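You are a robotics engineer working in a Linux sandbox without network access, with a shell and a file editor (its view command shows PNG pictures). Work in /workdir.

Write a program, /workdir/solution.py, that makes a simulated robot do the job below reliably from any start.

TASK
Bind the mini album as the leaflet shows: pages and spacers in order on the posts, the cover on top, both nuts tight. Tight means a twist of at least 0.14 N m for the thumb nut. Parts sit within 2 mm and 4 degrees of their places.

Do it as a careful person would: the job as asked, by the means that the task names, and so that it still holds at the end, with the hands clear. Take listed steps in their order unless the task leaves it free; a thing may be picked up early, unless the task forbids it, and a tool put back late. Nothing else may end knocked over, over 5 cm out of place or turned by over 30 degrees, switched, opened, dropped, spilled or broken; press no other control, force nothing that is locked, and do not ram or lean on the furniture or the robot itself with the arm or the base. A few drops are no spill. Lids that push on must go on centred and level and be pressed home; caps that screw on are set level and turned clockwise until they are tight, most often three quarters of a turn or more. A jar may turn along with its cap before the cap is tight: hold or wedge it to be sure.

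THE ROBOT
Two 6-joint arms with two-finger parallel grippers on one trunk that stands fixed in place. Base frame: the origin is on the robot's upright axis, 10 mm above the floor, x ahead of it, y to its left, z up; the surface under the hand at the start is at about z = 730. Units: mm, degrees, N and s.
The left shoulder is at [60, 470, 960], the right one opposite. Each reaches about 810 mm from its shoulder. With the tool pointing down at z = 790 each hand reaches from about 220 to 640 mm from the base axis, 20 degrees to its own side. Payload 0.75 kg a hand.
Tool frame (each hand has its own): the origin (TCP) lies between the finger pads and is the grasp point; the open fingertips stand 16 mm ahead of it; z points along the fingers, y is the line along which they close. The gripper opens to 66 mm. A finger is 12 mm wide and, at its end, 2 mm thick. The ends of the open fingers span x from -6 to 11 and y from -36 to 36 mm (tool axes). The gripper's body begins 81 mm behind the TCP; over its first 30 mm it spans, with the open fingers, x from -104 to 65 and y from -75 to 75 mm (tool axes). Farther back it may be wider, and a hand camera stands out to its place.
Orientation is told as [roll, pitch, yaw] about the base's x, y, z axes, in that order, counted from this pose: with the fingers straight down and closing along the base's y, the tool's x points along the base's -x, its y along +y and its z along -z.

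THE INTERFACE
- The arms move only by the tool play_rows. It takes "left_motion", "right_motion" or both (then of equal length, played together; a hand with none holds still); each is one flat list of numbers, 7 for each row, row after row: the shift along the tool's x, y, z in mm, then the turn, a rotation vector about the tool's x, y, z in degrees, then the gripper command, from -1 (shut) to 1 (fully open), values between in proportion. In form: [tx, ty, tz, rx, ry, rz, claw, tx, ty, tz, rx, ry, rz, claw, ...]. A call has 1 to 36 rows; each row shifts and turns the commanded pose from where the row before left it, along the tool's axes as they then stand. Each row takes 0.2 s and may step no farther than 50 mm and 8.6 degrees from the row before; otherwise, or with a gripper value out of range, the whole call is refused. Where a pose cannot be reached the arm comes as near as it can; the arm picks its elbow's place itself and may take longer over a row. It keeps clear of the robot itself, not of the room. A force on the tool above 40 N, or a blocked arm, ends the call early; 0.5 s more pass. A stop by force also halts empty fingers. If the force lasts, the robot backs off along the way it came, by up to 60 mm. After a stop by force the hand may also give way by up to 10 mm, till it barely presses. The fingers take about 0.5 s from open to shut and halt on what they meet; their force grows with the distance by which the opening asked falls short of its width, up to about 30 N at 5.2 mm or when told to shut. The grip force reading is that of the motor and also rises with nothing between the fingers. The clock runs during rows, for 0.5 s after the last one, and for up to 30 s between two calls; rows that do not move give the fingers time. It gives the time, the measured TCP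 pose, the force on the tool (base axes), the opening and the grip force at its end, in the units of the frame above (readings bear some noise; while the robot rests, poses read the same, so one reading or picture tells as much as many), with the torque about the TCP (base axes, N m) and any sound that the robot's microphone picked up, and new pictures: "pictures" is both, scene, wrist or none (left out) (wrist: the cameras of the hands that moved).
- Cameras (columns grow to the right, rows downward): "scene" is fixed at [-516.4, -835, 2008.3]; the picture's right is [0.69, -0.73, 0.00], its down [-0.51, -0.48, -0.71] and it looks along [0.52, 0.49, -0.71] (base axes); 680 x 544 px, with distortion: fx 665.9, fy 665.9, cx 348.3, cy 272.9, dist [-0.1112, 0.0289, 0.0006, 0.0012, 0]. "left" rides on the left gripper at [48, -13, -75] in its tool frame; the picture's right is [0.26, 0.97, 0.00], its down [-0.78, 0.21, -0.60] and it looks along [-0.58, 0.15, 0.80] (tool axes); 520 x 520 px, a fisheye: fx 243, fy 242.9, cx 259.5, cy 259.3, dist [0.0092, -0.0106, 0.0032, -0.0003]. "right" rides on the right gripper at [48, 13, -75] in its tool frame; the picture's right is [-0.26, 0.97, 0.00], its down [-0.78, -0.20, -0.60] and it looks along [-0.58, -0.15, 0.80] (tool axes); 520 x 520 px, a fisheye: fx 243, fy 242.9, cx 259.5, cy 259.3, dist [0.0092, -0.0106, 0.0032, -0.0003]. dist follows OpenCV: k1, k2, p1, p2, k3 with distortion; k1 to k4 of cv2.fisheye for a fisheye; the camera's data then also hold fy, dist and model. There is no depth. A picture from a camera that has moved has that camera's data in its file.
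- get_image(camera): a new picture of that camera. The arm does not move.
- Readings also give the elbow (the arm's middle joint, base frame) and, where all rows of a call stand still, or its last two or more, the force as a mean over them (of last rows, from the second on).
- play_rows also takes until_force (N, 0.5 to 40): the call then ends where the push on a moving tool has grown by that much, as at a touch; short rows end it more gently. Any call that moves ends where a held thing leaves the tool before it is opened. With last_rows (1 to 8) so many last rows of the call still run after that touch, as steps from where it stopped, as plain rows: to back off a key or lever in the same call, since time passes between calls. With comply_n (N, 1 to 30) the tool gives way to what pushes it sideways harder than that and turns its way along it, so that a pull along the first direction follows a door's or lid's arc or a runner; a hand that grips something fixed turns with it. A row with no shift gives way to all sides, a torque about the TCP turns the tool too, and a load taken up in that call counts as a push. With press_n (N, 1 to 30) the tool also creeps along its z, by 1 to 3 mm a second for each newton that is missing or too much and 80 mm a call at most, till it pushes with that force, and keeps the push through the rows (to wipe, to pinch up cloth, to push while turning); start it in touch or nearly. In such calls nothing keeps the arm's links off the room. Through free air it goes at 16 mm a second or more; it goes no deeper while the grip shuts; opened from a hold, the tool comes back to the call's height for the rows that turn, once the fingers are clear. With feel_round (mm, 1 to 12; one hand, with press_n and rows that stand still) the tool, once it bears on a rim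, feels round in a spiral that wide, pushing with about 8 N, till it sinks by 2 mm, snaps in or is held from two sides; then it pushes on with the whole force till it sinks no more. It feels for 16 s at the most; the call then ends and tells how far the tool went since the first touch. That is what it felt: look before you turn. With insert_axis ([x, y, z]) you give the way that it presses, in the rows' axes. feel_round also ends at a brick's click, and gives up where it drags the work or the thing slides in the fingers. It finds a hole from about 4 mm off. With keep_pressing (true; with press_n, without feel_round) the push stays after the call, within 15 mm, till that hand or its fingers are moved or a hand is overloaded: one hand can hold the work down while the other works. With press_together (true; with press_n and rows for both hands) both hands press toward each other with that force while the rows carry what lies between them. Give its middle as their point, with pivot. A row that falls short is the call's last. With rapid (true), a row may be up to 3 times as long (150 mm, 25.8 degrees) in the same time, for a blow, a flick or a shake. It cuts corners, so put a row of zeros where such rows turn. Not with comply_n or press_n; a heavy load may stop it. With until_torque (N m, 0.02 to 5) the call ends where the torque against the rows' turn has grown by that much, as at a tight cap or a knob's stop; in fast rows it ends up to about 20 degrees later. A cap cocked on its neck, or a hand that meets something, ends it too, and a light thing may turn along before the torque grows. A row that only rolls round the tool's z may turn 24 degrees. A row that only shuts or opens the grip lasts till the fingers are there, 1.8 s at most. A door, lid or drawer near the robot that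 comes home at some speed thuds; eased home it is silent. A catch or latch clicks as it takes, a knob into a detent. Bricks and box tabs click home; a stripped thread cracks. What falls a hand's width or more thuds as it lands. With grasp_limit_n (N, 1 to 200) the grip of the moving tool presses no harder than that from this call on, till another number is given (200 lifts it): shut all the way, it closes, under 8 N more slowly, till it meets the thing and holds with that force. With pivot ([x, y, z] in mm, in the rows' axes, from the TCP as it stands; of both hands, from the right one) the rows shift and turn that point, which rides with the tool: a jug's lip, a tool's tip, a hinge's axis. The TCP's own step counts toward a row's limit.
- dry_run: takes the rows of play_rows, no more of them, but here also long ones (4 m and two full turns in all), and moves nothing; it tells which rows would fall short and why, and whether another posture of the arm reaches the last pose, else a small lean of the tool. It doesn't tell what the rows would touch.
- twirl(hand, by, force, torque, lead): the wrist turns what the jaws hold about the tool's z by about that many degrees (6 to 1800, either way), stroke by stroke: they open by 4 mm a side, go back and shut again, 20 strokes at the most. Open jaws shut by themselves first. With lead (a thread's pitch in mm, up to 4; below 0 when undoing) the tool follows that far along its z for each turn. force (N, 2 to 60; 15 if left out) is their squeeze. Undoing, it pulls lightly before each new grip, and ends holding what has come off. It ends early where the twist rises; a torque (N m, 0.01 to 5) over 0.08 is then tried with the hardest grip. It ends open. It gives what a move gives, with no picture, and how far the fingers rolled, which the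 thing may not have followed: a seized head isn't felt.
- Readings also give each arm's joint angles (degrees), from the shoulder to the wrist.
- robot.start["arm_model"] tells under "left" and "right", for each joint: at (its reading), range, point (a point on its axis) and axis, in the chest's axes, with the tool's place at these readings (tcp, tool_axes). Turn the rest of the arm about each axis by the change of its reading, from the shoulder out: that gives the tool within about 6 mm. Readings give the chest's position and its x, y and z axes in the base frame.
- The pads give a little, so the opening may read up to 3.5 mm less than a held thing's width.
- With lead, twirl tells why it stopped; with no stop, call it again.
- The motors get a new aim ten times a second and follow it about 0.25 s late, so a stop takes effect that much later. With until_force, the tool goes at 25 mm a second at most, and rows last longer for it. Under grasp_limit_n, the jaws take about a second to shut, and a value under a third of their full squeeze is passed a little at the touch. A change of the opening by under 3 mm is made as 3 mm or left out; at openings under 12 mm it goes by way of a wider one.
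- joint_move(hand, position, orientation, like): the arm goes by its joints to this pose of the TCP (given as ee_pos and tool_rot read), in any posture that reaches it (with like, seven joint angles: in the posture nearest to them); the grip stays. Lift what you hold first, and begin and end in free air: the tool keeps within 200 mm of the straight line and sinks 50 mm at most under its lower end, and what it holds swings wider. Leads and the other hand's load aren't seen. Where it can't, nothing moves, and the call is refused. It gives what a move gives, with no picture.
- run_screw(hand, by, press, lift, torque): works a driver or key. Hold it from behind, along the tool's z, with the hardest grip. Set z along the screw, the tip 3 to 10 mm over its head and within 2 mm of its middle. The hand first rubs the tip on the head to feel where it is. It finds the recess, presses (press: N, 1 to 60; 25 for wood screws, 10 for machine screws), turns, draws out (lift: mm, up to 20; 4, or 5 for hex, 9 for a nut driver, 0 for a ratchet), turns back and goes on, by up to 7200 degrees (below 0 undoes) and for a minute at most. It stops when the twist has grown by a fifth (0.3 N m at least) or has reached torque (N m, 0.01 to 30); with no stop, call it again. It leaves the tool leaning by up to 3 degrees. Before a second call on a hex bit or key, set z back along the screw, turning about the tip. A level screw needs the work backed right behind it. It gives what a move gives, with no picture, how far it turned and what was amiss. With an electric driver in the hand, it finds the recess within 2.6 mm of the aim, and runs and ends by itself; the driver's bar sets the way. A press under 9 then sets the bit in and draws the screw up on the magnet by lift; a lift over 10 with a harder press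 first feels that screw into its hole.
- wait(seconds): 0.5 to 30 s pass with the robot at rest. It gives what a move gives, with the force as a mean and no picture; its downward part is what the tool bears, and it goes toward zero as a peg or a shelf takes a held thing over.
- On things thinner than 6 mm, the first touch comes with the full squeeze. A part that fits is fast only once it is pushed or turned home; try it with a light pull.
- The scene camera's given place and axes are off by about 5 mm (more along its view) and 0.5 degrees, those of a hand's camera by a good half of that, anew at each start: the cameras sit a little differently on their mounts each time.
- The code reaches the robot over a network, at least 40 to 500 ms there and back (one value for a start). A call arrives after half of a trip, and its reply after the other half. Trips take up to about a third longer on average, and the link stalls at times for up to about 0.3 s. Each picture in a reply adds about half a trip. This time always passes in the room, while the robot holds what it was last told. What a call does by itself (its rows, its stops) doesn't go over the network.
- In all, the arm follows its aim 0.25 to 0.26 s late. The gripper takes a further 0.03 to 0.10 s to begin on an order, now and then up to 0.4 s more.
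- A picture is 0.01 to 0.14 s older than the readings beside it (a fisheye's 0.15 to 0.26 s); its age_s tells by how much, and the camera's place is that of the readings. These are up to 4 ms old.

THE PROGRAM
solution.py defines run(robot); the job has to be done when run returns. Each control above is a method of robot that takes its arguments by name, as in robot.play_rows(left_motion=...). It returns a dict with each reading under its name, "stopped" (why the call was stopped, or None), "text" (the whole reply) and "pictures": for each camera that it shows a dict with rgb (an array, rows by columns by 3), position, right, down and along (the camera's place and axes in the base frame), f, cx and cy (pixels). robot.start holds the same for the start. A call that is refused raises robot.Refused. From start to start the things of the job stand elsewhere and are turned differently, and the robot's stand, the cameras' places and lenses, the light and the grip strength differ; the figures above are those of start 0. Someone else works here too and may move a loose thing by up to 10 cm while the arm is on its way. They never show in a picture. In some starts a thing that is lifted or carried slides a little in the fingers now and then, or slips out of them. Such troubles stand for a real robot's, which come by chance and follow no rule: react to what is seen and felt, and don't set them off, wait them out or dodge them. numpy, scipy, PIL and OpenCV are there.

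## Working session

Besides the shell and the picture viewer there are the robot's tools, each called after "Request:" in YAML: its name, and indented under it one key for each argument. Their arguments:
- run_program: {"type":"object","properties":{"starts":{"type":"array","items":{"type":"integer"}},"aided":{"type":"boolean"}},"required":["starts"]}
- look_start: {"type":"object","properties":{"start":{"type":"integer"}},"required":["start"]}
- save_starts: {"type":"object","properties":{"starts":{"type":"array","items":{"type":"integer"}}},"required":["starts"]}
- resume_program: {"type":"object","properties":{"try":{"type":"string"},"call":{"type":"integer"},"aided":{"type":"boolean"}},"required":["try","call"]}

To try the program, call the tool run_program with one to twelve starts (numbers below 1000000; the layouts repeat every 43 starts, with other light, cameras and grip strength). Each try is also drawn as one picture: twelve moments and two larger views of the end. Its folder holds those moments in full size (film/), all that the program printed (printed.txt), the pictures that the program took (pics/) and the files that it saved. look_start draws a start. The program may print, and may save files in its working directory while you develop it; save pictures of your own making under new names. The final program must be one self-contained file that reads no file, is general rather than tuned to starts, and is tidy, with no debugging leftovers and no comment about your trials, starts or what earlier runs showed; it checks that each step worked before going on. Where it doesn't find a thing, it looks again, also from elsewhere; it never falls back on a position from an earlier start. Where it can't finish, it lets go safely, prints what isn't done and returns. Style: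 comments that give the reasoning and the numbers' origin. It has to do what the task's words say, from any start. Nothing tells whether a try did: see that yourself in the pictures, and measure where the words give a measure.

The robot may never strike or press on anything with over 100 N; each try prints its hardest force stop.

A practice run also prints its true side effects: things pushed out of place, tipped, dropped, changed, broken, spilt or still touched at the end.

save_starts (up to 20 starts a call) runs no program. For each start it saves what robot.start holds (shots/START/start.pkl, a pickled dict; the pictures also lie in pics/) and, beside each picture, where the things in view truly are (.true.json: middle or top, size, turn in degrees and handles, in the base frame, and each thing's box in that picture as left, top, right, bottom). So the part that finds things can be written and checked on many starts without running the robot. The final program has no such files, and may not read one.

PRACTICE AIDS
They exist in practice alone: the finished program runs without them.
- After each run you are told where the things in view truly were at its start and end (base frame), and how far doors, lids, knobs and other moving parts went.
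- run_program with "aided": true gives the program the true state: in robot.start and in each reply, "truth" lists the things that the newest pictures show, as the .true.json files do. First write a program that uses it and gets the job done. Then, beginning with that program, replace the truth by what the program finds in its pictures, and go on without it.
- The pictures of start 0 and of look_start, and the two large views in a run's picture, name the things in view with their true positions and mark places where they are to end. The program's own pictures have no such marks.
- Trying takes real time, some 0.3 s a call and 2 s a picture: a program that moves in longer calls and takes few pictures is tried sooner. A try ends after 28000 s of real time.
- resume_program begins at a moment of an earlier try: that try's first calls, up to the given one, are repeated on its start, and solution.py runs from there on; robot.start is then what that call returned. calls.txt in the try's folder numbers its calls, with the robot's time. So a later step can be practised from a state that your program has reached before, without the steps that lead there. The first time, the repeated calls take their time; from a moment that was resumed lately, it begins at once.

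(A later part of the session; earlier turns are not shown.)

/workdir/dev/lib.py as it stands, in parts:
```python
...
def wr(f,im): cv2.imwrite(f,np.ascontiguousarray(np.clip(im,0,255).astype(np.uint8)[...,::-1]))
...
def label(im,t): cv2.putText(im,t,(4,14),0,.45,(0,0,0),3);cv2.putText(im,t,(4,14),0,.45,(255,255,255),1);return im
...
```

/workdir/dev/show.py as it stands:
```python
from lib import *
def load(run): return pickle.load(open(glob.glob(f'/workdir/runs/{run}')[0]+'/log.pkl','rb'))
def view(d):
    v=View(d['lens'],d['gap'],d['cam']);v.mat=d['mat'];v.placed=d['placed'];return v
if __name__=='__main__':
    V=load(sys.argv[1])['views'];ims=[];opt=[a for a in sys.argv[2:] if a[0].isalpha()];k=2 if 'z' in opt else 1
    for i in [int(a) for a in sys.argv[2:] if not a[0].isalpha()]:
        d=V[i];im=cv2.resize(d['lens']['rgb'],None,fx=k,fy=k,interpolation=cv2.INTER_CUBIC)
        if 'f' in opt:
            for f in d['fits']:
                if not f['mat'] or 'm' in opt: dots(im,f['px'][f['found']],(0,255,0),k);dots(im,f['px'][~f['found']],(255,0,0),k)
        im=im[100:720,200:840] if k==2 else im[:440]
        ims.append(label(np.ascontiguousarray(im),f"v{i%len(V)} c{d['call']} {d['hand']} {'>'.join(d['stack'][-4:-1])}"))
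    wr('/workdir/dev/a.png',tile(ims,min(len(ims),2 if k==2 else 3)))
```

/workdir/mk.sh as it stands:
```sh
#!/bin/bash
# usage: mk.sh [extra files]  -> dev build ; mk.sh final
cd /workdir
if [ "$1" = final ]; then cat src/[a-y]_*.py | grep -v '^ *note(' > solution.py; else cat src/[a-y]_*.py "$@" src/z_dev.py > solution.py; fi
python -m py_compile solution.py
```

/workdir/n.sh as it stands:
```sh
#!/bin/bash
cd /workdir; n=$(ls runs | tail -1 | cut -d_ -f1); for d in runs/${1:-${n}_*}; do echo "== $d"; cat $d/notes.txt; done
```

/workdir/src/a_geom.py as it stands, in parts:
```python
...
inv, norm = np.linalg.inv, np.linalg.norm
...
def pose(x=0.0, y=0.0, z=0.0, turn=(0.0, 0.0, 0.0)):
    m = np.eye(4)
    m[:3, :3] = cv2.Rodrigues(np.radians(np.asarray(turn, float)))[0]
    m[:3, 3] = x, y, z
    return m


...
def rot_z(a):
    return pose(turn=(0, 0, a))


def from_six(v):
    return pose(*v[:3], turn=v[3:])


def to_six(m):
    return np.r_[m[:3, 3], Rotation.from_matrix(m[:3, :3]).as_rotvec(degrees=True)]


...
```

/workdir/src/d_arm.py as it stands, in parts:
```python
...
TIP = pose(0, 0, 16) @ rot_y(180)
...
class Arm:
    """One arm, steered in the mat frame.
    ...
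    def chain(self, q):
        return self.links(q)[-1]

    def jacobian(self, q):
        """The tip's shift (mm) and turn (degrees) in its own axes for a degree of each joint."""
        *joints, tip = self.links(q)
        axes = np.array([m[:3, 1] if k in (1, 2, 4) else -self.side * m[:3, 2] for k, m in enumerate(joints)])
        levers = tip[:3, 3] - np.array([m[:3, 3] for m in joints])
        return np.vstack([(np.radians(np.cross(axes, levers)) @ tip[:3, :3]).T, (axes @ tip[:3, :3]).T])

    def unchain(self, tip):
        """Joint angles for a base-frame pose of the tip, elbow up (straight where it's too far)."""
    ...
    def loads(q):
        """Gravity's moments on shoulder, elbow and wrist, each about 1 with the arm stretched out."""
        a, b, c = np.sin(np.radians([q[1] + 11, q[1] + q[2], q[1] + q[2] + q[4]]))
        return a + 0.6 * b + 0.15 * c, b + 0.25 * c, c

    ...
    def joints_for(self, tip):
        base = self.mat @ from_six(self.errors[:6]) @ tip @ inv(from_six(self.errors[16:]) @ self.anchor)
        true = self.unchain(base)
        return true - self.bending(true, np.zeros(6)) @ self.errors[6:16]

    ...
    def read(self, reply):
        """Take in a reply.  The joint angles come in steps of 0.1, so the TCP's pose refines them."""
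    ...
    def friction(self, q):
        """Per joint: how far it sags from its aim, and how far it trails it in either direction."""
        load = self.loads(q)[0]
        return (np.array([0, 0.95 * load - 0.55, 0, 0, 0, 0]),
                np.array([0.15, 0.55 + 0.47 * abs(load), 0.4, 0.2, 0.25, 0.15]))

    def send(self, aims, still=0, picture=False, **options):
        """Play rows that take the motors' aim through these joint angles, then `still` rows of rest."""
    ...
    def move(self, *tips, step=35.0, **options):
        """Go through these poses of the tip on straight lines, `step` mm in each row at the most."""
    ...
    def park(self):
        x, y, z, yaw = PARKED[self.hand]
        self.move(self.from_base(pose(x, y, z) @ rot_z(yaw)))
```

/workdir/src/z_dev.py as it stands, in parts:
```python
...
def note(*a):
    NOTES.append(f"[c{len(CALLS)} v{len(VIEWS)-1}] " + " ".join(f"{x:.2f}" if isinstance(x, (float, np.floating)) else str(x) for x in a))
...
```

Request:
run_program:
  starts: [2,4]

```text
start 2: the program ran to its end; ended at 77 s after 43 calls; force stops 0; side effects: none; picture: runs/015_start2/film.png
truly, at the start (base frame, mm): album back cover middle [484.0, -11.0, 771.0], turned -93.0 degrees; album page middle [521.0, -218.0, 759.0], turned -93.0 degrees; spacer strip middle [373.0, 199.0, 757.0], turned -93.0 degrees; album page middle [450.0, 195.0, 759.0], turned -93.0 degrees; spacer strip middle [354.0, -211.0, 757.0], turned -93.0 degrees; album page middle [540.0, 191.0, 757.0], turned -93.0 degrees; album front cover middle [434.0, -214.0, 757.0], turned -93.0 degrees; thumb nut middle [273.0, -202.0, 755.0], turned 172.0 degrees; thumb nut middle [323.0, 217.0, 755.0], turned -27.0 degrees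; album project board middle [424.0, -9.0, 747.0], turned -93.0 degrees
truly, at the end (base frame, mm): album back cover middle [484.0, -11.0, 771.0], turned -93.0 degrees; album page middle [521.0, -218.0, 759.0], turned -93.0 degrees; spacer strip middle [373.0, 199.0, 757.0], turned -93.0 degrees; album page middle [450.0, 195.0, 759.0], turned -93.0 degrees; spacer strip middle [354.0, -211.0, 757.0], turned -93.0 degrees; album page middle [540.0, 191.0, 757.0], turned -93.0 degrees; album front cover middle [434.0, -214.0, 757.0], turned -93.0 degrees; thumb nut middle [273.0, -202.0, 755.0], turned 172.0 degrees; thumb nut middle [323.0, 217.0, 755.0], turned -27.0 degrees; album project board middle [424.0, -9.0, 747.0], turned -93.0 degrees; album leaflet middle [761.0, -91.0, 872.0], turned -98.0 degrees

start 4: the program ran to its end; ended at 82 s after 43 calls; force stops 0; side effects: none; picture: runs/015_start4/film.png
truly, at the start (base frame, mm): album back cover middle [488.0, 20.0, 764.0], turned -76.0 degrees; album page middle [585.0, -167.0, 752.0], turned -76.0 degrees; spacer strip middle [321.0, 188.0, 750.0], turned -76.0 degrees; album page middle [395.0, 207.0, 752.0], turned -76.0 degrees; spacer strip middle [423.0, -209.0, 750.0], turned -76.0 degrees; album page middle [482.0, 230.0, 750.0], turned -76.0 degrees; album front cover middle [501.0, -189.0, 750.0], turned -76.0 degrees; thumb nut middle [316.0, -126.0, 747.0], turned -164.0 degrees; thumb nut middle [339.0, -160.0, 747.0], turned 20.0 degrees; album project board middle [430.0, 5.0, 740.0], turned -76.0 degrees
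truly, at the end (base frame, mm): album back cover middle [488.0, 20.0, 764.0], turned -76.0 degrees; album page middle [585.0, -167.0, 752.0], turned -76.0 degrees; spacer strip middle [321.0, 188.0, 750.0], turned -76.0 degrees; album page middle [395.0, 207.0, 752.0], turned -76.0 degrees; spacer strip middle [423.0, -209.0, 750.0], turned -76.0 degrees; album page middle [482.0, 230.0, 750.0], turned -76.0 degrees; album front cover middle [501.0, -189.0, 750.0], turned -76.0 degrees; thumb nut middle [316.0, -126.0, 747.0], turned -164.0 degrees; thumb nut middle [339.0, -160.0, 747.0], turned 20.0 degrees; album project board middle [430.0, 5.0, 740.0], turned -76.0 degrees
```

```bash
cd /workdir && ./n.sh
```

```text
== runs/015_start2
[c4 v-1] land [ 0.11  0.11 -0.2  -0.17  0.41  0.02] [-0.63  0.28  0.26  0.    0.27  0.12]
[c5 v-1]       0.40 [-0.    0.19 -0.01 -0.01 -0.1   0.  ]
[c6 v-1]       0.80 [ 0.    0.7  -0.01 -0.02 -0.2   0.  ]
[c7 v-1]       1.40 [ 0.    1.5  -0.12 -0.31 -0.22 -0.  ]
[c8 v-1] land [ 0.14  0.39 -0.81 -0.31  0.39  0.09] [ 1.48 -1.3  -0.47 -0.33  0.16  0.16]
[c9 v-1]       0.40 [-0.02  0.06  0.16  0.   -0.23 -0.  ]
[c10 v-1]       0.80 [-0.    0.62  0.2   0.01 -0.02 -0.  ]
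[c11 v-1]       1.40 [ 0.    1.37  0.16  0.03  0.17 -0.1 ]
[c12 v-1] land [-0.06  0.12 -0.55 -0.2   0.2  -0.08] [ 0.97 -2.74  1.33 -0.3  -0.05  0.1 ]
[c13 v-1]       0.40 [ 0.    0.4   0.19  0.   -0.1   0.  ]
[c14 v-1]       0.80 [ 0.    0.77  0.18 -0.   -0.1   0.  ]
[c15 v-1]       1.40 [ 0.17  1.48  0.18 -0.18 -0.01  0.21]
[c16 v-1] land [ 0.16  0.32 -0.6  -0.29  0.34  0.11] [ 1.28  0.55 -0.95 -0.23  0.23  0.14]
[c17 v-1]       0.40 [ 0.01  0.25 -0.01 -0.   -0.18  0.  ]
[c18 v-1]       0.80 [ 0.    0.83 -0.11 -0.    0.13  0.  ]
[c19 v-1]       1.40 [ 0.02  1.56 -0.09 -0.    0.02  0.01]
[c20 v-1] land [ 0.18  0.38 -0.6  -0.39  0.33  0.18] [ 1.09 -0.49 -0.74 -0.22  0.28  0.1 ]
[c21 v-1]       0.40 [-0.   -0.02  0.37 -0.02 -0.51  0.  ]
[c22 v-1]       0.80 [-0.01  0.6   0.28 -0.02 -0.12  0.  ]
[c23 v-1]       1.40 [-0.02  1.4   0.   -0.02  0.2  -0.  ]
[c24 v-1] land [ 0.04  0.35 -0.72 -0.59  0.5  -0.04] [ 0.18 -2.32 -0.6  -0.4   0.37  0.15]
[c25 v-1]       0.40 [ 0.02  0.4   0.    0.21 -0.1  -0.01]
[c26 v-1]       0.80 [ 0.01  0.79  0.01  0.2  -0.19 -0.01]
[c27 v-1]       1.40 [ 0.01  1.53 -0.18  0.21  0.21 -0.01]
[c28 v-1] land [ 0.07  0.53 -0.66 -0.39  0.31  0.36] [ 0.65 -2.03 -1.81 -0.33  0.38 -0.16]
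[c29 v-1]       0.40 [-0.02  0.08 -0.01  0.01 -0.11 -0.08]
[c30 v-1]       0.80 [-0.02  0.79 -0.2   0.    0.2  -0.01]
[c31 v-1]       1.40 [-0.03  1.58 -0.6  -0.01  0.51 -0.  ]
[c32 v-1] land [ 0.09  0.2  -0.67 -0.52  0.26  0.02] [ 1.97 -0.97  1.25 -0.48  0.03  0.21]
[c33 v-1]       0.40 [-0.02  0.7  -0.09  0.    0.2  -0.  ]
[c34 v-1]       0.80 [-0.02  0.72  0.12 -0.01 -0.29 -0.  ]
[c35 v-1]       1.40 [ 0.01  1.24  0.11 -0.05 -0.12  0.01]
[c36 v-1] land [ 0.11  0.49 -1.13 -0.48  0.49  0.01] [ 2.67 -1.23  0.17 -0.5   0.1   0.25]
[c37 v-1]       0.40 [-0.02  0.5  -0.08 -0.    0.33 -0.01]
[c38 v-1]       0.80 [-0.01  0.59 -0.19 -0.01  0.22 -0.  ]
[c39 v-1]       1.40 [ 0.01  1.19  0.01 -0.   -0.07  0.  ]
[c40 v-1] land [ 0.02  0.32 -0.99 -0.38  0.2  -0.05] [ 3.07 -2.02  1.07 -0.55 -0.22  0.19]
[c41 v-1]       0.40 [ 0.01  0.51 -0.13 -0.    0.3   0.  ]
[c42 v-1]       0.80 [-0.01  1.07  0.13 -0.    0.23 -0.  ]
[c43 v-1]       1.40 [ 0.02  1.35  0.13 -0.    0.05  0.01]
[c43 v-1] cpu 0.22
== runs/015_start4
[c4 v-1] land [ 0.06  0.04  0.35 -0.3   0.1   0.12] [-2.6  -0.26 -2.39 -0.08  0.63 -0.06]
[c5 v-1]       0.40 [ 0.01  0.45 -0.24  0.11  0.23 -0.01]
[c6 v-1]       0.80 [ 0.    0.76 -0.27 -0.1   0.2  -0.02]
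[c7 v-1]       1.40 [ 0.01  1.15 -0.26 -0.02  0.11  0.  ]
[c8 v-1] land [ 0.09 -0.05  0.14 -0.38  0.25  0.08] [-2.05 -0.25 -1.2  -0.15  0.49 -0.03]
[c9 v-1]       0.40 [-0.01  0.12  0.01  0.08 -0.29 -0.01]
[c10 v-1]       0.80 [-0.    0.6   0.01  0.08 -0.19 -0.01]
[c11 v-1]       1.40 [-0.    1.23  0.13  0.1  -0.28 -0.01]
[c12 v-1] land [ 0.    0.02 -0.06 -0.21  0.09 -0.07] [-0.72 -1.47 -0.25 -0.2   0.22  0.12]
[c13 v-1]       0.40 [-0.06  0.61  0.01  0.01  0.21 -0.09]
[c14 v-1]       0.80 [-0.06  0.58  0.22  0.02 -0.27 -0.09]
[c15 v-1]       1.40 [-0.06  1.09  0.2   0.02 -0.2  -0.09]
[c16 v-1] land [ 0.17  0.02  0.13 -0.21  0.08  0.21] [-0.84  1.38 -1.84 -0.14  0.38  0.12]
[c17 v-1]       0.40 [ 0.01  0.17  0.01 -0.01 -0.28  0.  ]
[c18 v-1]       0.80 [-0.08  0.76 -0.01  0.    0.09 -0.02]
[c19 v-1]       1.40 [-0.06  1.48  0.    0.01  0.01 -0.09]
[c20 v-1] land [ 0.11  0.07 -0.4  -0.27  0.14  0.08] [ 1.19 -0.97  1.1  -0.29 -0.03  0.1 ]
[c21 v-1]       0.40 [-0.02  0.38 -0.02 -0.01 -0.01 -0.  ]
[c22 v-1]       0.80 [-0.    0.89  0.   -0.    0.    0.  ]
[c23 v-1]       1.40 [-0.02  1.32  0.01  0.   -0.01 -0.  ]
[c24 v-1] land [ 0.12  0.28 -0.4  -0.31  0.5   0.16] [-0.75 -0.35 -1.59 -0.11  0.53  0.05]
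[c25 v-1]       0.40 [-0.01 -0.03  0.47 -0.01 -0.6  -0.03]
[c26 v-1]       0.80 [-0.01  0.62  0.43 -0.02 -0.27 -0.03]
[c27 v-1]       1.40 [-0.09  1.27  0.37  0.02 -0.2  -0.2 ]
[c28 v-1] land [ 0.02 -0.09 -0.09 -0.37  0.09  0.07] [-0.24 -1.53  0.97 -0.28  0.08  0.04]
[c29 v-1]       0.40 [-0.01  0.63 -0.05  0.08  0.22 -0.01]
[c30 v-1]       0.80 [ 0.01  1.02  0.01  0.08 -0.01  0.07]
[c31 v-1]       1.40 [-0.01  1.64  0.02  0.16  0.1   0.09]
[c32 v-1] land [ 0.04  0.13 -0.25 -0.37  0.15  0.12] [ 0.12 -0.09 -0.93 -0.22  0.23  0.01]
[c33 v-1]       0.40 [-0.01  0.68 -0.01 -0.01  0.29 -0.  ]
[c34 v-1]       0.80 [-0.01  0.78 -0.02 -0.02 -0.09 -0.  ]
[c35 v-1]       1.40 [-0.02  1.35 -0.03 -0.02 -0.01 -0.  ]
[c36 v-1] land [ 0.    0.18 -0.12 -0.19 -0.2  -0.01] [ 0.14 -0.37 -1.99 -0.21  0.16  0.09]
[c37 v-1]       0.40 [-0.02  0.32  0.04 -0.    0.22 -0.  ]
[c38 v-1]       0.80 [-0.    0.63  0.15 -0.01  0.13  0.  ]
[c39 v-1]       1.40 [ 0.    1.43  0.14 -0.29  0.32  0.03]
[c40 v-1] land [ 0.12  0.06 -0.01 -0.38 -0.01  0.23] [-0.46 -0.42 -1.53 -0.33  0.25  0.07]
[c41 v-1]       0.40 [-0.    0.3   0.01  0.09  0.01 -0.01]
[c42 v-1]       0.80 [-0.02  1.11 -0.2   0.18  0.4  -0.09]
[c43 v-1]       1.40 [-0.02  1.42 -0.2  -0.1   0.31 -0.1 ]
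[c43 v-1] cpu 0.21
```

```bash
cd /workdir && for r in 005_start2 006_start2 008_start2 009_start2 011_start2 012_start2; do echo "=== $r"; sed -n '/^def run(robot)/,/^# ======== DEV/p' runs/$r/solution.py | head -16 | cut -c1-220; done
```

```text
=== 005_start2
def run(robot):
    print(robot.start['truth'])
    print([m for m in dir(robot) if not m.startswith('_')])
    LOG.append(robot.start)
    A={h:Arm(robot,h) for h in('left','right')}
    c=np.array([424,-9,756.]);yaw=-3;B=rv([0,0,yaw])
    P=lambda x,y,z:c+B@[x,y,z]
    L,R=A['left'],A['right']
    L.cmd([330,330,1000],rpy(0,0,-45))
    R.cmd(P(0,-150,150),rpy(0,0,yaw+90),pictures='both')
    print(R.last['text'])
    for x,y,z in [(105,-205,80),(105,-205,30),(20,-205,30),(-60,-205,30),(-141,-201,40),(60,0,120),(60,0,60),(60,0,25),(60,-50,60)]:
        if np.hypot(*(R.cp-P(x,y,z))[:2])>5:
            q=R.cp.copy();q[2]=max(q[2],c[2]+60);R.cmd(q,R.cR)
        R.cmd(P(x,y,z+10),rpy(0,0,yaw+90),hold=2,pictures='wrist')
    R.cmd(P(60,0,100),rpy(0,0,yaw+90),hold=2,pictures='wrist')
=== 006_start2
def run(robot):
    LOG.append(robot.start)
    A={h:Arm(robot,h) for h in('left','right')}
    L,R=A['left'],A['right']
    L.cmd([330,330,1000],rpy(0,0,-45))
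    R.cmd([310,0,840],rpy(0,0,90),hold=2)
    q=ik('right',R.cp,R.cR,joints(R.last,'right'))
    t0=time.time()
    for d,n in[(0.15,20),(0,3),(-0.15,25),(0,3),(-0.03,20),(0.4,8),(0,3),(0.03,20)]:
        for k in range(n):
            q=q+d*np.array([1,-1,1,1,1,1]);R.cmd(*fk('right',q),tag='step')
    print(time.time()-t0)
    save()
=== 008_start2
def run(robot):
    h='right';a=Arm(robot,h);l=Arm(robot,'left');l.cmd([330,330,1000],rpy(0,0,-45))
    a.cmd([320,-100,950],rpy(0,0,90));a.cmd([320,0,850],rpy(0,0,90))
    q0=ik(h,a.cp,a.cR,joints(a.last,h));rng=np.random.default_rng(0);J=jac(h,q0);out={}
    print(q0);print(J)
    def test(name,f,n=8):
        E=[]
        for i in range(n+1):
            q=q0+rng.normal(0,.08,6);E.append(path(a,f(q))-q)
        E=np.array(E[1:]);out[name]=E;print(name,E.mean(0),E.std(0),(E@J.T).std(0)[:3])
    up=np.array([0,-4.5,0,0,0,0.]);side=np.array([1,0,1.5,1.5,1.5,1.5])
    for n in(1,3,10): test(f'back{n}',lambda q:[q+up*.5+side*.5,q+up+side,q+up+side]+[q+(up+side)*(1-(k+1)/n) for k in range(n)] if n>1 else [q+up*.5,q+up*.8+side*.8,q+up*.8+side*.8,q])
    test('ease',lambda q:[q+up*.5+side*.5,q+up+side,q+up+side]+[q+(up+side)*k for k in(.6,.35,.2,.12,.07,.04,.02,.01,0)])
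    b=np.array([.3,0,.7,.5,.5,.4])
    test('dither',lambda q:[q+b*(1-k/20)*(-1)**k for k in range(21)])
    test('dither2',lambda q:[q+b*(1-k/32)*(-1)**(k//2) for k in range(33)])
=== 009_start2
def run(robot):
    s = X(robot); a = s.arms['right']; b = s.back
    s.pick(a, b, tilt=15, depth=0.)
    s.put(a, b, s.site())
    p = s.parts[1]; s.pick(a, p)
    a.move(up(b.pose, 70) @ inv(p.inhand), up(b.pose, 45) @ inv(p.inhand), still=1, picture=True); s.inhand(s.look(a, p), p)
    def rel(): return to_six(inv(b.pose @ pose(0, 18, 0)) @ a.tip @ p.inhand @ pose(0, 18, 0))
    for z in (38, 35, 34, 33, 33, 33, 31, 29, 27, 24, 20):
        a.move(up(b.pose, z) @ inv(p.inhand), step=3, still=1, picture=True); r = rel(); s.inhand(s.look(a, p), p); note('z', z, r, rel(), a.reply['right_ft_force'])


# ======== DEV OVERLAY
def run(robot):
    t = time.process_time()
    try: _run(Spy(robot))
    except BaseException: note(traceback.format_exc()); print(traceback.format_exc()[-600:])
=== 011_start2
def run(robot):
    l=Arm(robot,'left');l.park();a=Arm(robot,'right');a.move(pose(320,-100,900)@rot_z(90),pose(320,0,820)@rot_z(90));q0=a.q.copy()
    def show(t,r):
        a.read(r);note(t,a.q-q0,np.array(r['right_ft_force']),np.array(r['right_ft_torque']))
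    def rows(t,*R): show(t,robot.play_rows(right_motion=[float(x) for r in R for x in list(r)+[1]]+[0,0,0,0,0,0,1]*5))
    Z=[0]*6
    for i in range(3): show('wait',robot.wait(seconds=2))
    for i in range(4): rows('zero',Z)
    for i in range(6): rows('tiny',[0,0,.002*(-1)**i,0,0,0])
    for i in range(6): rows('small',[0,0,.3*(-1)**i,0,0,0])
    for i in range(6): rows('3mm',[0,0,-3*(-1)**i,0,0,0])
    for i in range(8): rows('roll',[0,0,0,0,0,3*(-1)**i])
    for i in range(12): rows('roll.1',[0,0,0,0,0,.1])
    for i in range(12): rows('down.3',[0,0,.3,0,0,0])


=== 012_start2
def run(robot):
    l=Arm(robot,'left');l.park();a=Arm(robot,'right');a.move(pose(320,-100,900)@rot_z(90),pose(320,0,850)@rot_z(90));q0=a.q.copy()
    def show(t,r):
        a.read(r);note(t,a.q-q0,np.array(r['right_ft_force'])[1:],np.array(r['right_ft_torque']),r['time'])
    for name,kw in(('comply',dict(comply_n=30)),('until',dict(until_force=40)),('rapid',dict(rapid=True))):
        def rows(t,*R): show(name+' '+t,robot.play_rows(right_motion=[float(x) for r in R for x in list(r)+[1]]+[0,0,0,0,0,0,1]*4,**kw))
        rows('in',[0,0,5,0,0,0])
        for i in range(8): rows('roll',[0,0,0,0,0,3*(-1)**i])
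        for i in range(12): rows('down.5',[0,0,.5,0,0,0])


# ======== DEV OVERLAY
def run(robot):
    t = time.process_time()
    try: _run(Spy(robot))
    except BaseException: note(traceback.format_exc()); print(traceback.format_exc()[-600:])
```

```bash
cd /workdir && cut -c1-62 runs/011_start2/notes.txt | sed -n '8,60p'; cd dev; python - <<'E'
from show import *
for r in ('015*2','015*4'):
    C=load(r)['calls']
    A=np.array([np.r_[c[2]['right_ee_pos'],c[2]['right_tool_rot']] for c in C[3:]])
    for k in range(6):
        print(k,[ (p,round(abs(np.exp(2j*np.pi*A[:,k]/p).mean()),2)) for p in (.5,1,2)])
print(C[5][2]['text'])
E
```

```text
[c10 v-1] tiny [ 0.    0.3  -0.41  0.    0.09  0.  ] [ -6.7 -1
[c11 v-1] tiny [ 0.    0.3  -0.41  0.    0.09  0.  ] [ -6.7 -1
[c12 v-1] tiny [ 0.    0.3  -0.41  0.    0.09  0.  ] [ -6.4 -1
[c13 v-1] tiny [ 0.    0.3  -0.41  0.    0.09  0.  ] [ -6.1 -1
[c14 v-1] tiny [ 0.    0.3  -0.41  0.    0.09  0.  ] [ -6.  -1
[c15 v-1] tiny [ 0.    0.3  -0.41  0.    0.09  0.  ] [ -6.3 -1
[c16 v-1] small [ 0.    0.3  -0.41  0.    0.09  0.  ] [ -7.  -
[c17 v-1] small [ 0.    0.42 -0.5   0.    0.09  0.  ] [ -8.2 -
[c18 v-1] small [ 0.    0.42 -0.5   0.    0.09  0.  ] [ -6.3 -
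[c19 v-1] small [ 0.    0.42 -0.5   0.    0.09  0.  ] [-2.  -4
[c20 v-1] small [ 0.    0.42 -0.5   0.    0.09  0.  ] [-2.4 -4
[c21 v-1] small [ 0.01  0.46 -0.81  0.    0.36  0.  ] [ -6.2 -
[c22 v-1] 3mm [ 0.    0.44 -0.8  -0.    0.58  0.  ] [ -5.5 -10
[c23 v-1] 3mm [ 0.02  0.59 -0.95  0.01  0.57  0.  ] [ -6.4 -11
[c24 v-1] 3mm [ 0.01  0.58 -0.94  0.    0.57  0.  ] [ -6.  -10
[c25 v-1] 3mm [ 0.01  0.58 -0.94  0.    0.57  0.  ] [-4.2 -7.3
[c26 v-1] 3mm [ 0.02  0.58 -0.94 -0.01  0.67  0.  ] [-5.5 -9.8
[c27 v-1] 3mm [ 0.01  0.58 -0.95 -0.01  0.67  0.  ] [-1.2 -3. 
[c28 v-1] roll [ 0.02  0.58 -0.95  0.1   0.66  2.4 ] [-3.4 -5.
[c29 v-1] roll [-0.02  0.57 -0.93  0.3   0.68 -0.  ] [-3.6 -7.
[c30 v-1] roll [-0.03  0.57 -0.93  0.38  0.68  2.61] [-2.  -4.
[c31 v-1] roll [-0.02  0.57 -0.93  0.19  0.68  0.  ] [-0.9  0.
[c32 v-1] roll [-0.02  0.57 -0.93  0.29  0.59  2.42] [-2.8 -4.
[c33 v-1] roll [-0.02  0.76 -1.4   0.3   0.98  0.12] [ -7.2 -1
[c34 v-1] roll [-0.04  0.76 -1.39  0.29  0.88  2.59] [-5.6 -8.
[c35 v-1] roll [-0.05  0.85 -1.64  0.29  1.14  0.22] [ -6.1 -1
[c36 v-1] roll.1 [-0.05  0.85 -1.64  0.29  1.14  0.22] [ -6.7 
[c37 v-1] roll.1 [-0.05  0.88 -1.7   0.29  1.16  0.22] [ -7.1 
[c38 v-1] roll.1 [-0.05  0.88 -1.7   0.29  1.16  0.22] [ -7.1 
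[c39 v-1] roll.1 [-0.05  0.88 -1.7   0.29  1.16  0.22] [ -6.5 
[c40 v-1] roll.1 [-0.05  0.93 -1.72  0.29  1.17  0.22] [ -6.7 
[c41 v-1] roll.1 [-0.07  0.92 -1.52  0.2   0.66  0.22] [1.9 4.
[c42 v-1] roll.1 [-0.06  0.92 -1.5   0.19  0.69  0.52] [-4.  -
[c43 v-1] roll.1 [-0.06  0.92 -1.5   0.19  0.69  0.52] [-4.2 -
[c44 v-1] roll.1 [-0.06  0.92 -1.5   0.19  0.69  0.52] [-3.2 -
[c45 v-1] roll.1 [-0.06  0.92 -1.5   0.19  0.69  0.52] [-2.3 -
[c46 v-1] roll.1 [-0.06  0.92 -1.5   0.19  0.69  0.52] [-3.4 -
[c47 v-1] roll.1 [-0.05  0.93 -1.51  0.17  0.77  0.9 ] [-4.3 -
[c48 v-1] down.3 [-0.05  0.93 -1.51  0.17  0.77  0.9 ] [-4.9 -
[c49 v-1] down.3 [-0.05  0.93 -1.51  0.17  0.77  0.9 ] [-2.4 -
[c50 v-1] down.3 [-0.05  0.93 -1.51  0.17  0.77  0.9 ] [-3.  -
[c51 v-1] down.3 [-0.05  0.93 -1.51  0.17  0.77  0.9 ] [-3.1 -
[c52 v-1] down.3 [-0.05  0.93 -1.51  0.17  0.77  0.9 ] [-3.2 -
[c53 v-1] down.3 [-0.05  0.93 -1.51  0.17  0.77  0.9 ] [-3.1 -
[c54 v-1] down.3 [-0.05  0.93 -1.51  0.17  0.77  0.9 ] [-1.7 -
[c55 v-1] down.3 [-0.05  0.93 -1.51  0.17  0.77  1.  ] [0.4 1.
[c56 v-1] down.3 [-0.05  0.93 -1.51  0.17  0.77  1.  ] [0. 1. 
[c57 v-1] down.3 [-0.05  0.93 -1.51  0.17  0.77  1.  ] [0.7 0.
[c58 v-1] down.3 [-0.05  0.92 -1.5   0.18  0.68  1.  ] [1.3 0.
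[c59 v-1] down.3 [-0.05  0.94 -1.49  0.19  0.58  1.  ] [ 1.3 -
[c59 v-1] cpu 0.21
0 [(0.5, np.float64(0.1)), (1, np.float64(0.19)), (2, np.float64(0.02))]
1 [(0.5, np.float64(0.17)), (1, np.float64(0.11)), (2, np.float64(0.07))]
2 [(0.5, np.float64(0.14)), (1, np.float64(0.04)), (2, np.float64(0.11))]
3 [(0.5, np.float64(0.05)), (1, np.float64(0.27)), (2, np.float64(0.74))]
4 [(0.5, np.float64(0.13)), (1, np.float64(0.05)), (2, np.float64(0.2))]
5 [(0.5, np.float64(0.7)), (1, np.float64(0.81)), (2, np.float64(0.94))]
0 [(0.5, np.float64(0.29)), (1, np.float64(0.27)), (2, np.float64(0.14))]
1 [(0.5, np.float64(0.07)), (1, np.float64(0.29)), (2, np.float64(0.14))]
2 [(0.5, np.float64(0.09)), (1, np.float64(0.09)), (2, np.float64(0.23))]
3 [(0.5, np.float64(0.17)), (1, np.float64(0.36)), (2, np.float64(0.8))]
4 [(0.5, np.float64(0.12)), (1, np.float64(0.09)), (2, np.float64(0.12))]
5 [(0.5, np.float64(0.78)), (1, np.float64(0.94)), (2, np.float64(0.99))]
time: 14.2
left_ee_pos: [329.2, 368.9, 1005.9]
left_tool_rot: [-0.7, -0.6, -44.8]
left_ft_force: [7.6, -3.5, 2.7]
left_ft_torque: [0.14, 0.15, -0.01]
left_finger_gap: 66.0
left_finger_force: 0.1
left_joint angles: [20.0, -12.5, 0.0, 114.1, 0.9, 78.2, -25.1]
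left_elbow: [52.9, 472.1, 1266.0]
right_ee_pos: [329.6, -23.0, 858.2]
right_tool_rot: [0.1, 1.2, 80.1]
right_ft_force: [-7.4, -11.2, -0.4]
right_ft_torque: [0.17, -0.06, 0.02]
right_finger_gap: 66.0
right_finger_force: 0.1
right_joint angles: [59.1, 40.5, 0.0, 67.2, -0.4, 73.5, -20.9]
right_elbow: [183.9, -263.9, 1149.1]
right joints allow a turn about the tool's z of: [190.0, -150.0]
chest position: [-0.1, -0.2, 960.1]
chest axes: [[1.0, 0.0, 0.0], [0.0, 1.0, 0.0], [0.0, 0.0, 1.0]]
```

```bash
cd /workdir/dev; cat > w2.py <<'E'
from show import *
class R: pass
def series(run,h='right'):
    C=load(run)['calls'];r=R();r.start=pickle.load(open(f"/workdir/shots/{run.split('*')[-1].lstrip('t')}/start.pkl",'rb'));a=Arm(r,h)
    at=a.chain(a.q)@inv(TIP);out=[]
    for n,k,rep in C:
        if h+'_motion' not in k: continue
        rows=np.reshape(k[h+'_motion'],(-1,7))
        for row in rows: at=at@from_six(row[:6])
        a.read(rep);T=a.chain(a.q);J=a.jacobian(a.q)
        F=np.array(rep[h+'_ft_force']);M=np.array(rep[h+'_ft_torque'])+np.cross(T[:3,2]*.016,F)
        tau=-(np.degrees(J[:3]).T@(T[:3,:3].T@F)/1000+J[3:].T@(T[:3,:3].T@M))
        out.append((a.q.copy(),a.unchain(at@TIP),tau,(abs(rows[:,:6]).sum(1)>0).sum(),rep['time']))
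    return a,[np.array(x) for x in zip(*out)]
if __name__=='__main__':
  for run in ('015*2','015*t4','014*2','013*3','011*2'):
    a,(Q,A,TAU,N,t)=series(run)
    d=np.diff(A-Q,axis=0);dt=np.diff(TAU,axis=0)
    print(run,'K',(dt*dt).sum(0)/(d*dt).sum(0),(d*dt).sum(0)/(d*d).sum(0),'tau range',np.percentile(TAU,5,0),np.percentile(TAU,95,0))
E
python w2.py
```

```text
015*2 K [ 20.43   7.78 -55.88  52.25   8.79  -2.22] [ 2.67  3.6  -2.84  0.02  3.23 -0.04] tau range [-0.45 -1.77 -3.98 -0.15 -2.46 -0.04] [0.42 1.95 1.5  0.12 0.36 0.02]
015*t4 K [-44.89   8.68  58.85   7.04   7.8    0.88] [-1.21  4.41  0.6   0.18  2.2   0.09] tau range [-0.63 -1.25 -3.49 -0.23 -2.29 -0.04] [0.5  1.54 1.68 0.22 0.32 0.03]
014*2 K [ 7.07  3.92 15.95  2.19 22.5   0.77] [1.52 1.48 2.11 0.12 0.9  0.02] tau range [-0.5  -2.71 -3.29 -0.16 -2.49 -0.06] [0.62 5.07 4.25 0.19 2.92 0.05]
013*3 K [ 7.13  3.29 11.09  1.41 13.13 -0.59] [ 1.57  0.84  0.13  0.14  0.06 -0.01] tau range [-0.64 -2.83 -2.7  -0.21 -2.65 -0.05] [0.72 5.97 3.25 0.18 1.95 0.04]
011*2 K [355.48  52.5  -32.36  -7.18  11.93   0.25] [ 4.61  1.57 -3.17 -0.83  1.84  0.07] tau range [-0.42 -1.71 -4.06 -0.14 -2.65 -0.03] [ 0.31  1.21  0.71  0.13 -0.03  0.04]
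```

```bash
cd /workdir/dev; cat > w3.py <<'E'
from show import *
class R: pass
def series(run,h):
    d=glob.glob(f'/workdir/runs/{run}')[0];s=int(d.split('start')[-1])
    L=load(run);C=L['calls'];r=R();r.start=L.get('start') or pickle.load(open(f"/workdir/shots/{s}/start.pkl",'rb'));a=Arm(r,h)
    out=[]
    for n,k,rep in C:
        q0=a.q.copy()
        if h+'_motion' not in k or rep['stopped'] or 'press_n' in k: a.read(rep);continue
        rows=np.reshape(k[h+'_motion'],(-1,7));at=a.chain(q0)@inv(TIP);D=[]
        for row in rows: at=at@from_six(row[:6]);D.append(a.unchain(at@TIP)-q0)
        a.read(rep);out.append((q0,np.array(D),a.q.copy(),rep[h+'_ft_force'][2],a.loads(a.q)[0]))
    return out
def err(S,j,band,g,k=0):
    off=0;E=[]
    for q0,D,q1,fz,load in S:
        x=0;b=band+k*load
        for d in D[:,j]: x=np.clip(x,off+d-b,off+d+b)
        e=q1[j]-q0[j]-x;big=abs(D).max()>6
        off=off+D[-1,j]-(q1[j]-q0[j])+(1 if big else g)*e*(fz<5);
        if fz<5: off=np.clip(off,-b,b)
        if not big and fz<5 and abs(D).max()>.01:E.append(e)
    return np.array(E)
if __name__=='__main__':
  for run in sys.argv[1:]:
    for h in('left','right'):
        S=series(run,h)
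        if len(S)<25: continue
        o=[]
        for j in range(6):
            r=min((np.sqrt(np.mean(err(S,j,b,g)**2)),b,g) for b in np.arange(0,1.5 if j==1 else .7,.05) for g in(0,.3,.6,1))
            o.append(f"{r[0]:.2f}/{r[1]:.2f}/{r[2]}")
        print(run,h,len(err(S,0,0,0)),o)
E
python w3.py '010*2' '013*2' '013*3' '014*2' '015*2' '015*t4' '011*2'
```

```text
010*2 right 22 ['0.13/0.10/1', '0.34/1.45/1', '0.56/0.35/1', '0.24/0.10/1', '0.34/0.15/1', '0.31/0.15/0.6']Traceback (most recent call last):
  File "/workdir/dev/w3.py", line 27, in <module>
    S=series(run,h)
  File "/workdir/dev/w3.py", line 9, in series
    if h+'_motion' not in k or rep['stopped'] or 'press_n' in k: a.read(rep);continue
                                                                 ~~~~~~^^^^^
  File "<string>", line 553, in read
KeyError: 'left_joint angles'
```

```bash
cd /workdir/dev; cat > w4.py <<'E'
from show import *
class R: pass
W,H=1400,130;ims=[]
for run in('006_start2','006_start3','007_start0'):
    L=pickle.load(open(f'/workdir/runs/{run}/log.pkl','rb'));r=R();r.start=L[0];h='right';a=Arm(r,h);E=[];X=[]
    for x in L[1:]:
        if x['hand']!=h: continue
        a.read(x);T=np.eye(4);T[:3,:3]=x['cR'];T[:3,3]=x['cp'];E.append(np.r_[a.q-a.unchain(T@TIP),np.array(x['right_ft_force'])/10])
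    E=np.array(E)
    for js in((0,3,5),(1,2,4)):
        im=np.full((H*(1+(js[0]==1)),W,3),255,np.uint8);c=len(im)//2
        for k in(-1,0,1): cv2.line(im,(0,c+60*k),(W,c+60*k),(200,200,200))
        for j,col in zip(js,((255,0,0),(0,160,0),(0,0,255))):
            P=np.c_[np.linspace(10,W-10,len(E)),c-60*E[:,j]].astype(np.int32);cv2.polylines(im,[P],False,col,1,cv2.LINE_AA)
        ims.append(label(im,run+str(js)))
wr('a.png',np.vstack(ims))
E
python w4.py
```

```text
(no output)
```

View /workdir/dev/a.png

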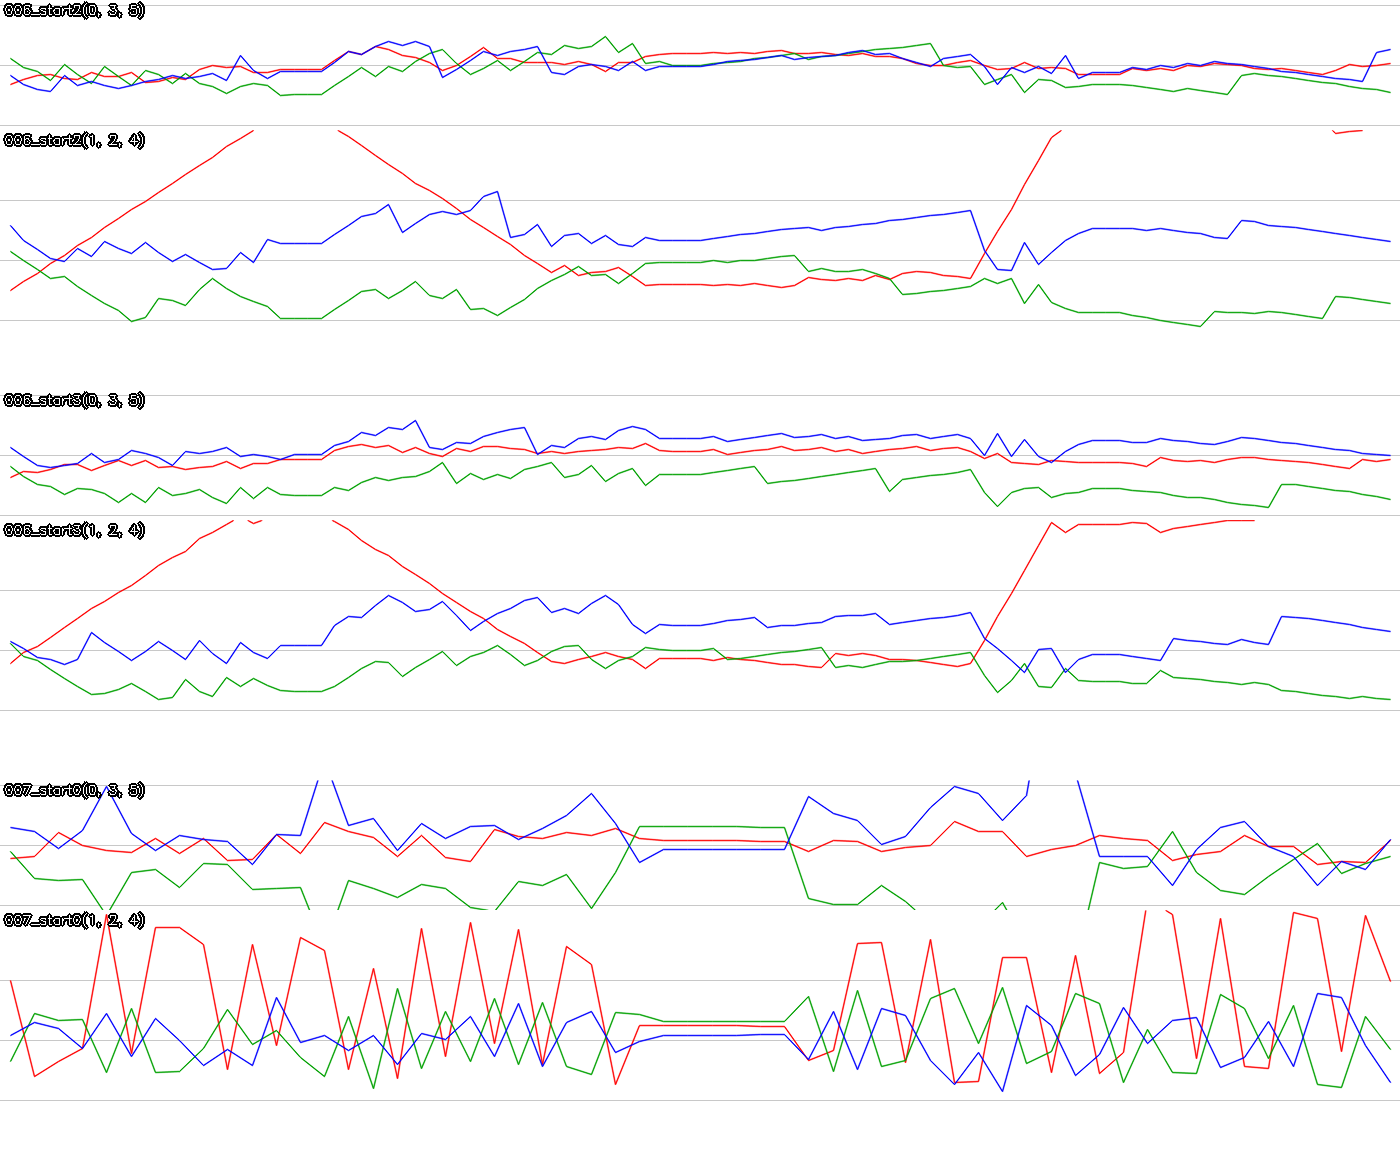

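```bash
cd /workdir && tail -7 runs/008_start2/printed.txt | cut -c1-170; tail -7 runs/008_start3/printed.txt | cut -c1-170; cat > dev/x2.py <<'E'
def run(robot):
    a = Arm(robot, 'right'); b = Arm(robot, 'left'); b.park(); a.park()
    T = pose(330, -20, 800) @ rot_z(60)
    a.move(pose(0,0,60)@T, T)
    rng = np.random.default_rng(0); e1 = np.eye(6)[1]
    def aim(G, z, d, side=(0, 0, 0, 0, 0, 0)):
        q = a.joints_for(pose(0, 0, z) @ G @ from_six(side)); sag, band = a.friction(q)
        return q - sag + band * e1 * d
    def test(name, f, n=12):
        E = []; P = []
        for i in range(n):
            G = pose(*rng.normal(0, .7, 2), 0) @ T
            a.send(f(G), still=1); E.append(to_six(inv(G) @ a.tip)); t = a.tip
            a.send([aim(G, z, 1) for z in ((-1, -2, -3) if i % 2 else (-3,))], still=1); P.append(to_six(inv(t) @ a.tip))
        E = np.array(E[1:]); P = np.array(P)
        note(f'{name:8}', E.mean(0)[:3], E.std(0), 'plunge', P.mean(0)[:3], P[::2].std(0)[:3], P[1::2].std(0)[:3])
    test('plain5', lambda G: [aim(G, 5, -1)] * 2 + [aim(G, z, 1) for z in (5, 2.5, 0)])
    test('plain15', lambda G: [aim(G, 15, -1)] * 2 + [aim(G, z, 1) for z in (10, 5, 0)])
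    test('slow', lambda G: [aim(G, 5, -1)] * 2 + [aim(G, z, 1) for z in np.linspace(5, 0, 12)])
    test('side', lambda G: [aim(G, 6, -1, (8, 5, 0, 0, 0, 2))] * 2 + [aim(G, 6 * k, 1, np.multiply((8, 5, 0, 0, 0, 2), k)) for k in (1, .6, .3, .1, 0)])
    test('side-', lambda G: [aim(G, 6, -1, (-8, 5, 0, 0, 0, 2))] * 2 + [aim(G, 6 * k, 1, np.multiply((-8, 5, 0, 0, 0, 2), k)) for k in (1, .6, .3, .1, 0)])
    test('jump', lambda G: [aim(G, 6, -1, (8, 5, 0, 0, 0, 2))] * 2 + [aim(G, 0, 1)])
    test('cdither', lambda G: [aim(G, 5, -1)] * 2 + [aim(G, 5 * (1 - k / 9), 1, np.multiply((5, 3, 0, 0, 0, 1), (1 - k / 9) * (-1) ** k)) for k in range(10)])
    test('roll', lambda G: [aim(G, 5, -1, (0, 0, 0, 0, 0, 8))] * 2 + [aim(G, 5 * k, 1, (0, 0, 0, 0, 0, 8 * k)) for k in (1, .5, 0)])
E
./mk.sh dev/x2.py
```

```text
back10 [ 0.12 -0.49  0.03  0.25  0.41  0.07] [0.04 0.19 0.28 0.14 0.18 0.14] [0.28 0.76 0.77]
ease [ 0.19 -0.54  0.1   0.22  0.37  0.11] [0.07 0.17 0.32 0.13 0.19 0.16] [0.7  0.73 0.8 ]
dither [ 0.09 -0.07 -0.23  0.11  0.18 -0.05] [0.07 0.12 0.14 0.05 0.15 0.12] [0.59 0.38 1.41]
dither2 [ 0.15  0.19 -0.59 -0.11  0.24  0.13] [0.05 0.05 0.18 0.1  0.11 0.12] [0.24 0.71 1.13]
side1 [ 0.37  0.24 -0.43  0.03  0.59  0.39] [0.11 0.09 0.41 0.06 0.23 0.18] [1.28 1.18 2.35]
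side1b [ 0.35  0.4   0.2  -0.03  0.24  0.38] [0.1  0.08 0.62 0.1  0.35 0.15] [1.11 1.95 3.39]
side2 [ 0.29  0.36 -0.19 -0.06  0.43  0.41] [0.08 0.07 0.28 0.1  0.2  0.13] [0.81 0.9  1.21]
back10 [ 0.13 -0.21  0.06 -0.07  0.48  0.2 ] [0.04 0.1  0.18 0.1  0.2  0.14] [0.35 0.4  0.35]
ease [ 0.19 -0.38  0.31 -0.13  0.2   0.2 ] [0.04 0.12 0.16 0.13 0.18 0.09] [0.39 0.35 0.66]
dither [ 0.07 -0.08 -0.05 -0.33  0.06  0.09] [0.03 0.1  0.15 0.05 0.12 0.08] [0.42 0.38 0.75]
dither2 [ 0.12  0.14 -0.38 -0.47  0.1   0.24] [0.03 0.05 0.06 0.08 0.08 0.09] [0.27 0.32 0.57]
side1 [ 0.36  0.16 -0.06 -0.54  0.48  0.51] [0.05 0.08 0.2  0.1  0.13 0.16] [0.47 0.69 1.34]
side1b [ 0.28  0.22 -0.15 -0.38  0.49  0.48] [0.1  0.08 0.18 0.17 0.13 0.2 ] [0.68 0.65 1.33]
side2 [ 0.31  0.2  -0.04 -0.49  0.46  0.46] [0.04 0.06 0.16 0.08 0.17 0.12] [0.3  0.37 0.92]
```

Request:
run_program:
  starts: [2,4]

```text
start 2: the program ran to its end; ended at 335 s after 195 calls; force stops 0; side effects: none; picture: runs/016_start2/film.png
truly, at the start (base frame, mm): album back cover middle [484.0, -11.0, 771.0], turned -93.0 degrees; album page middle [521.0, -218.0, 759.0], turned -93.0 degrees; spacer strip middle [373.0, 199.0, 757.0], turned -93.0 degrees; album page middle [450.0, 195.0, 759.0], turned -93.0 degrees; spacer strip middle [354.0, -211.0, 757.0], turned -93.0 degrees; album page middle [540.0, 191.0, 757.0], turned -93.0 degrees; album front cover middle [434.0, -214.0, 757.0], turned -93.0 degrees; thumb nut middle [273.0, -202.0, 755.0], turned 172.0 degrees; thumb nut middle [323.0, 217.0, 755.0], turned -27.0 degrees; album project board middle [424.0, -9.0, 747.0], turned -93.0 degrees
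truly, at the end (base frame, mm): album back cover middle [484.0, -11.0, 771.0], turned -93.0 degrees; album page middle [521.0, -218.0, 759.0], turned -93.0 degrees; spacer strip middle [373.0, 199.0, 757.0], turned -93.0 degrees; album page middle [450.0, 195.0, 759.0], turned -93.0 degrees; spacer strip middle [354.0, -211.0, 757.0], turned -93.0 degrees; album page middle [540.0, 191.0, 757.0], turned -93.0 degrees; album front cover middle [434.0, -214.0, 757.0], turned -93.0 degrees; thumb nut middle [273.0, -202.0, 755.0], turned 172.0 degrees; thumb nut middle [323.0, 217.0, 755.0], turned -27.0 degrees; album project board middle [424.0, -9.0, 747.0], turned -93.0 degrees; album leaflet middle [761.0, -91.0, 872.0], turned -98.0 degrees

start 4: the program ran to its end; ended at 358 s after 195 calls; force stops 0; side effects: none; picture: runs/016_start4/film.png
truly, at the start (base frame, mm): album back cover middle [488.0, 20.0, 764.0], turned -76.0 degrees; album page middle [585.0, -167.0, 752.0], turned -76.0 degrees; spacer strip middle [321.0, 188.0, 750.0], turned -76.0 degrees; album page middle [395.0, 207.0, 752.0], turned -76.0 degrees; spacer strip middle [423.0, -209.0, 750.0], turned -76.0 degrees; album page middle [482.0, 230.0, 750.0], turned -76.0 degrees; album front cover middle [501.0, -189.0, 750.0], turned -76.0 degrees; thumb nut middle [316.0, -126.0, 747.0], turned -164.0 degrees; thumb nut middle [339.0, -160.0, 747.0], turned 20.0 degrees; album project board middle [430.0, 5.0, 740.0], turned -76.0 degrees
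truly, at the end (base frame, mm): album back cover middle [488.0, 20.0, 764.0], turned -76.0 degrees; album page middle [585.0, -167.0, 752.0], turned -76.0 degrees; spacer strip middle [321.0, 188.0, 750.0], turned -76.0 degrees; album page middle [395.0, 207.0, 752.0], turned -76.0 degrees; spacer strip middle [423.0, -209.0, 750.0], turned -76.0 degrees; album page middle [482.0, 230.0, 750.0], turned -76.0 degrees; album front cover middle [501.0, -189.0, 750.0], turned -76.0 degrees; thumb nut middle [316.0, -126.0, 747.0], turned -164.0 degrees; thumb nut middle [339.0, -160.0, 747.0], turned 20.0 degrees; album project board middle [430.0, 5.0, 740.0], turned -76.0 degrees
```

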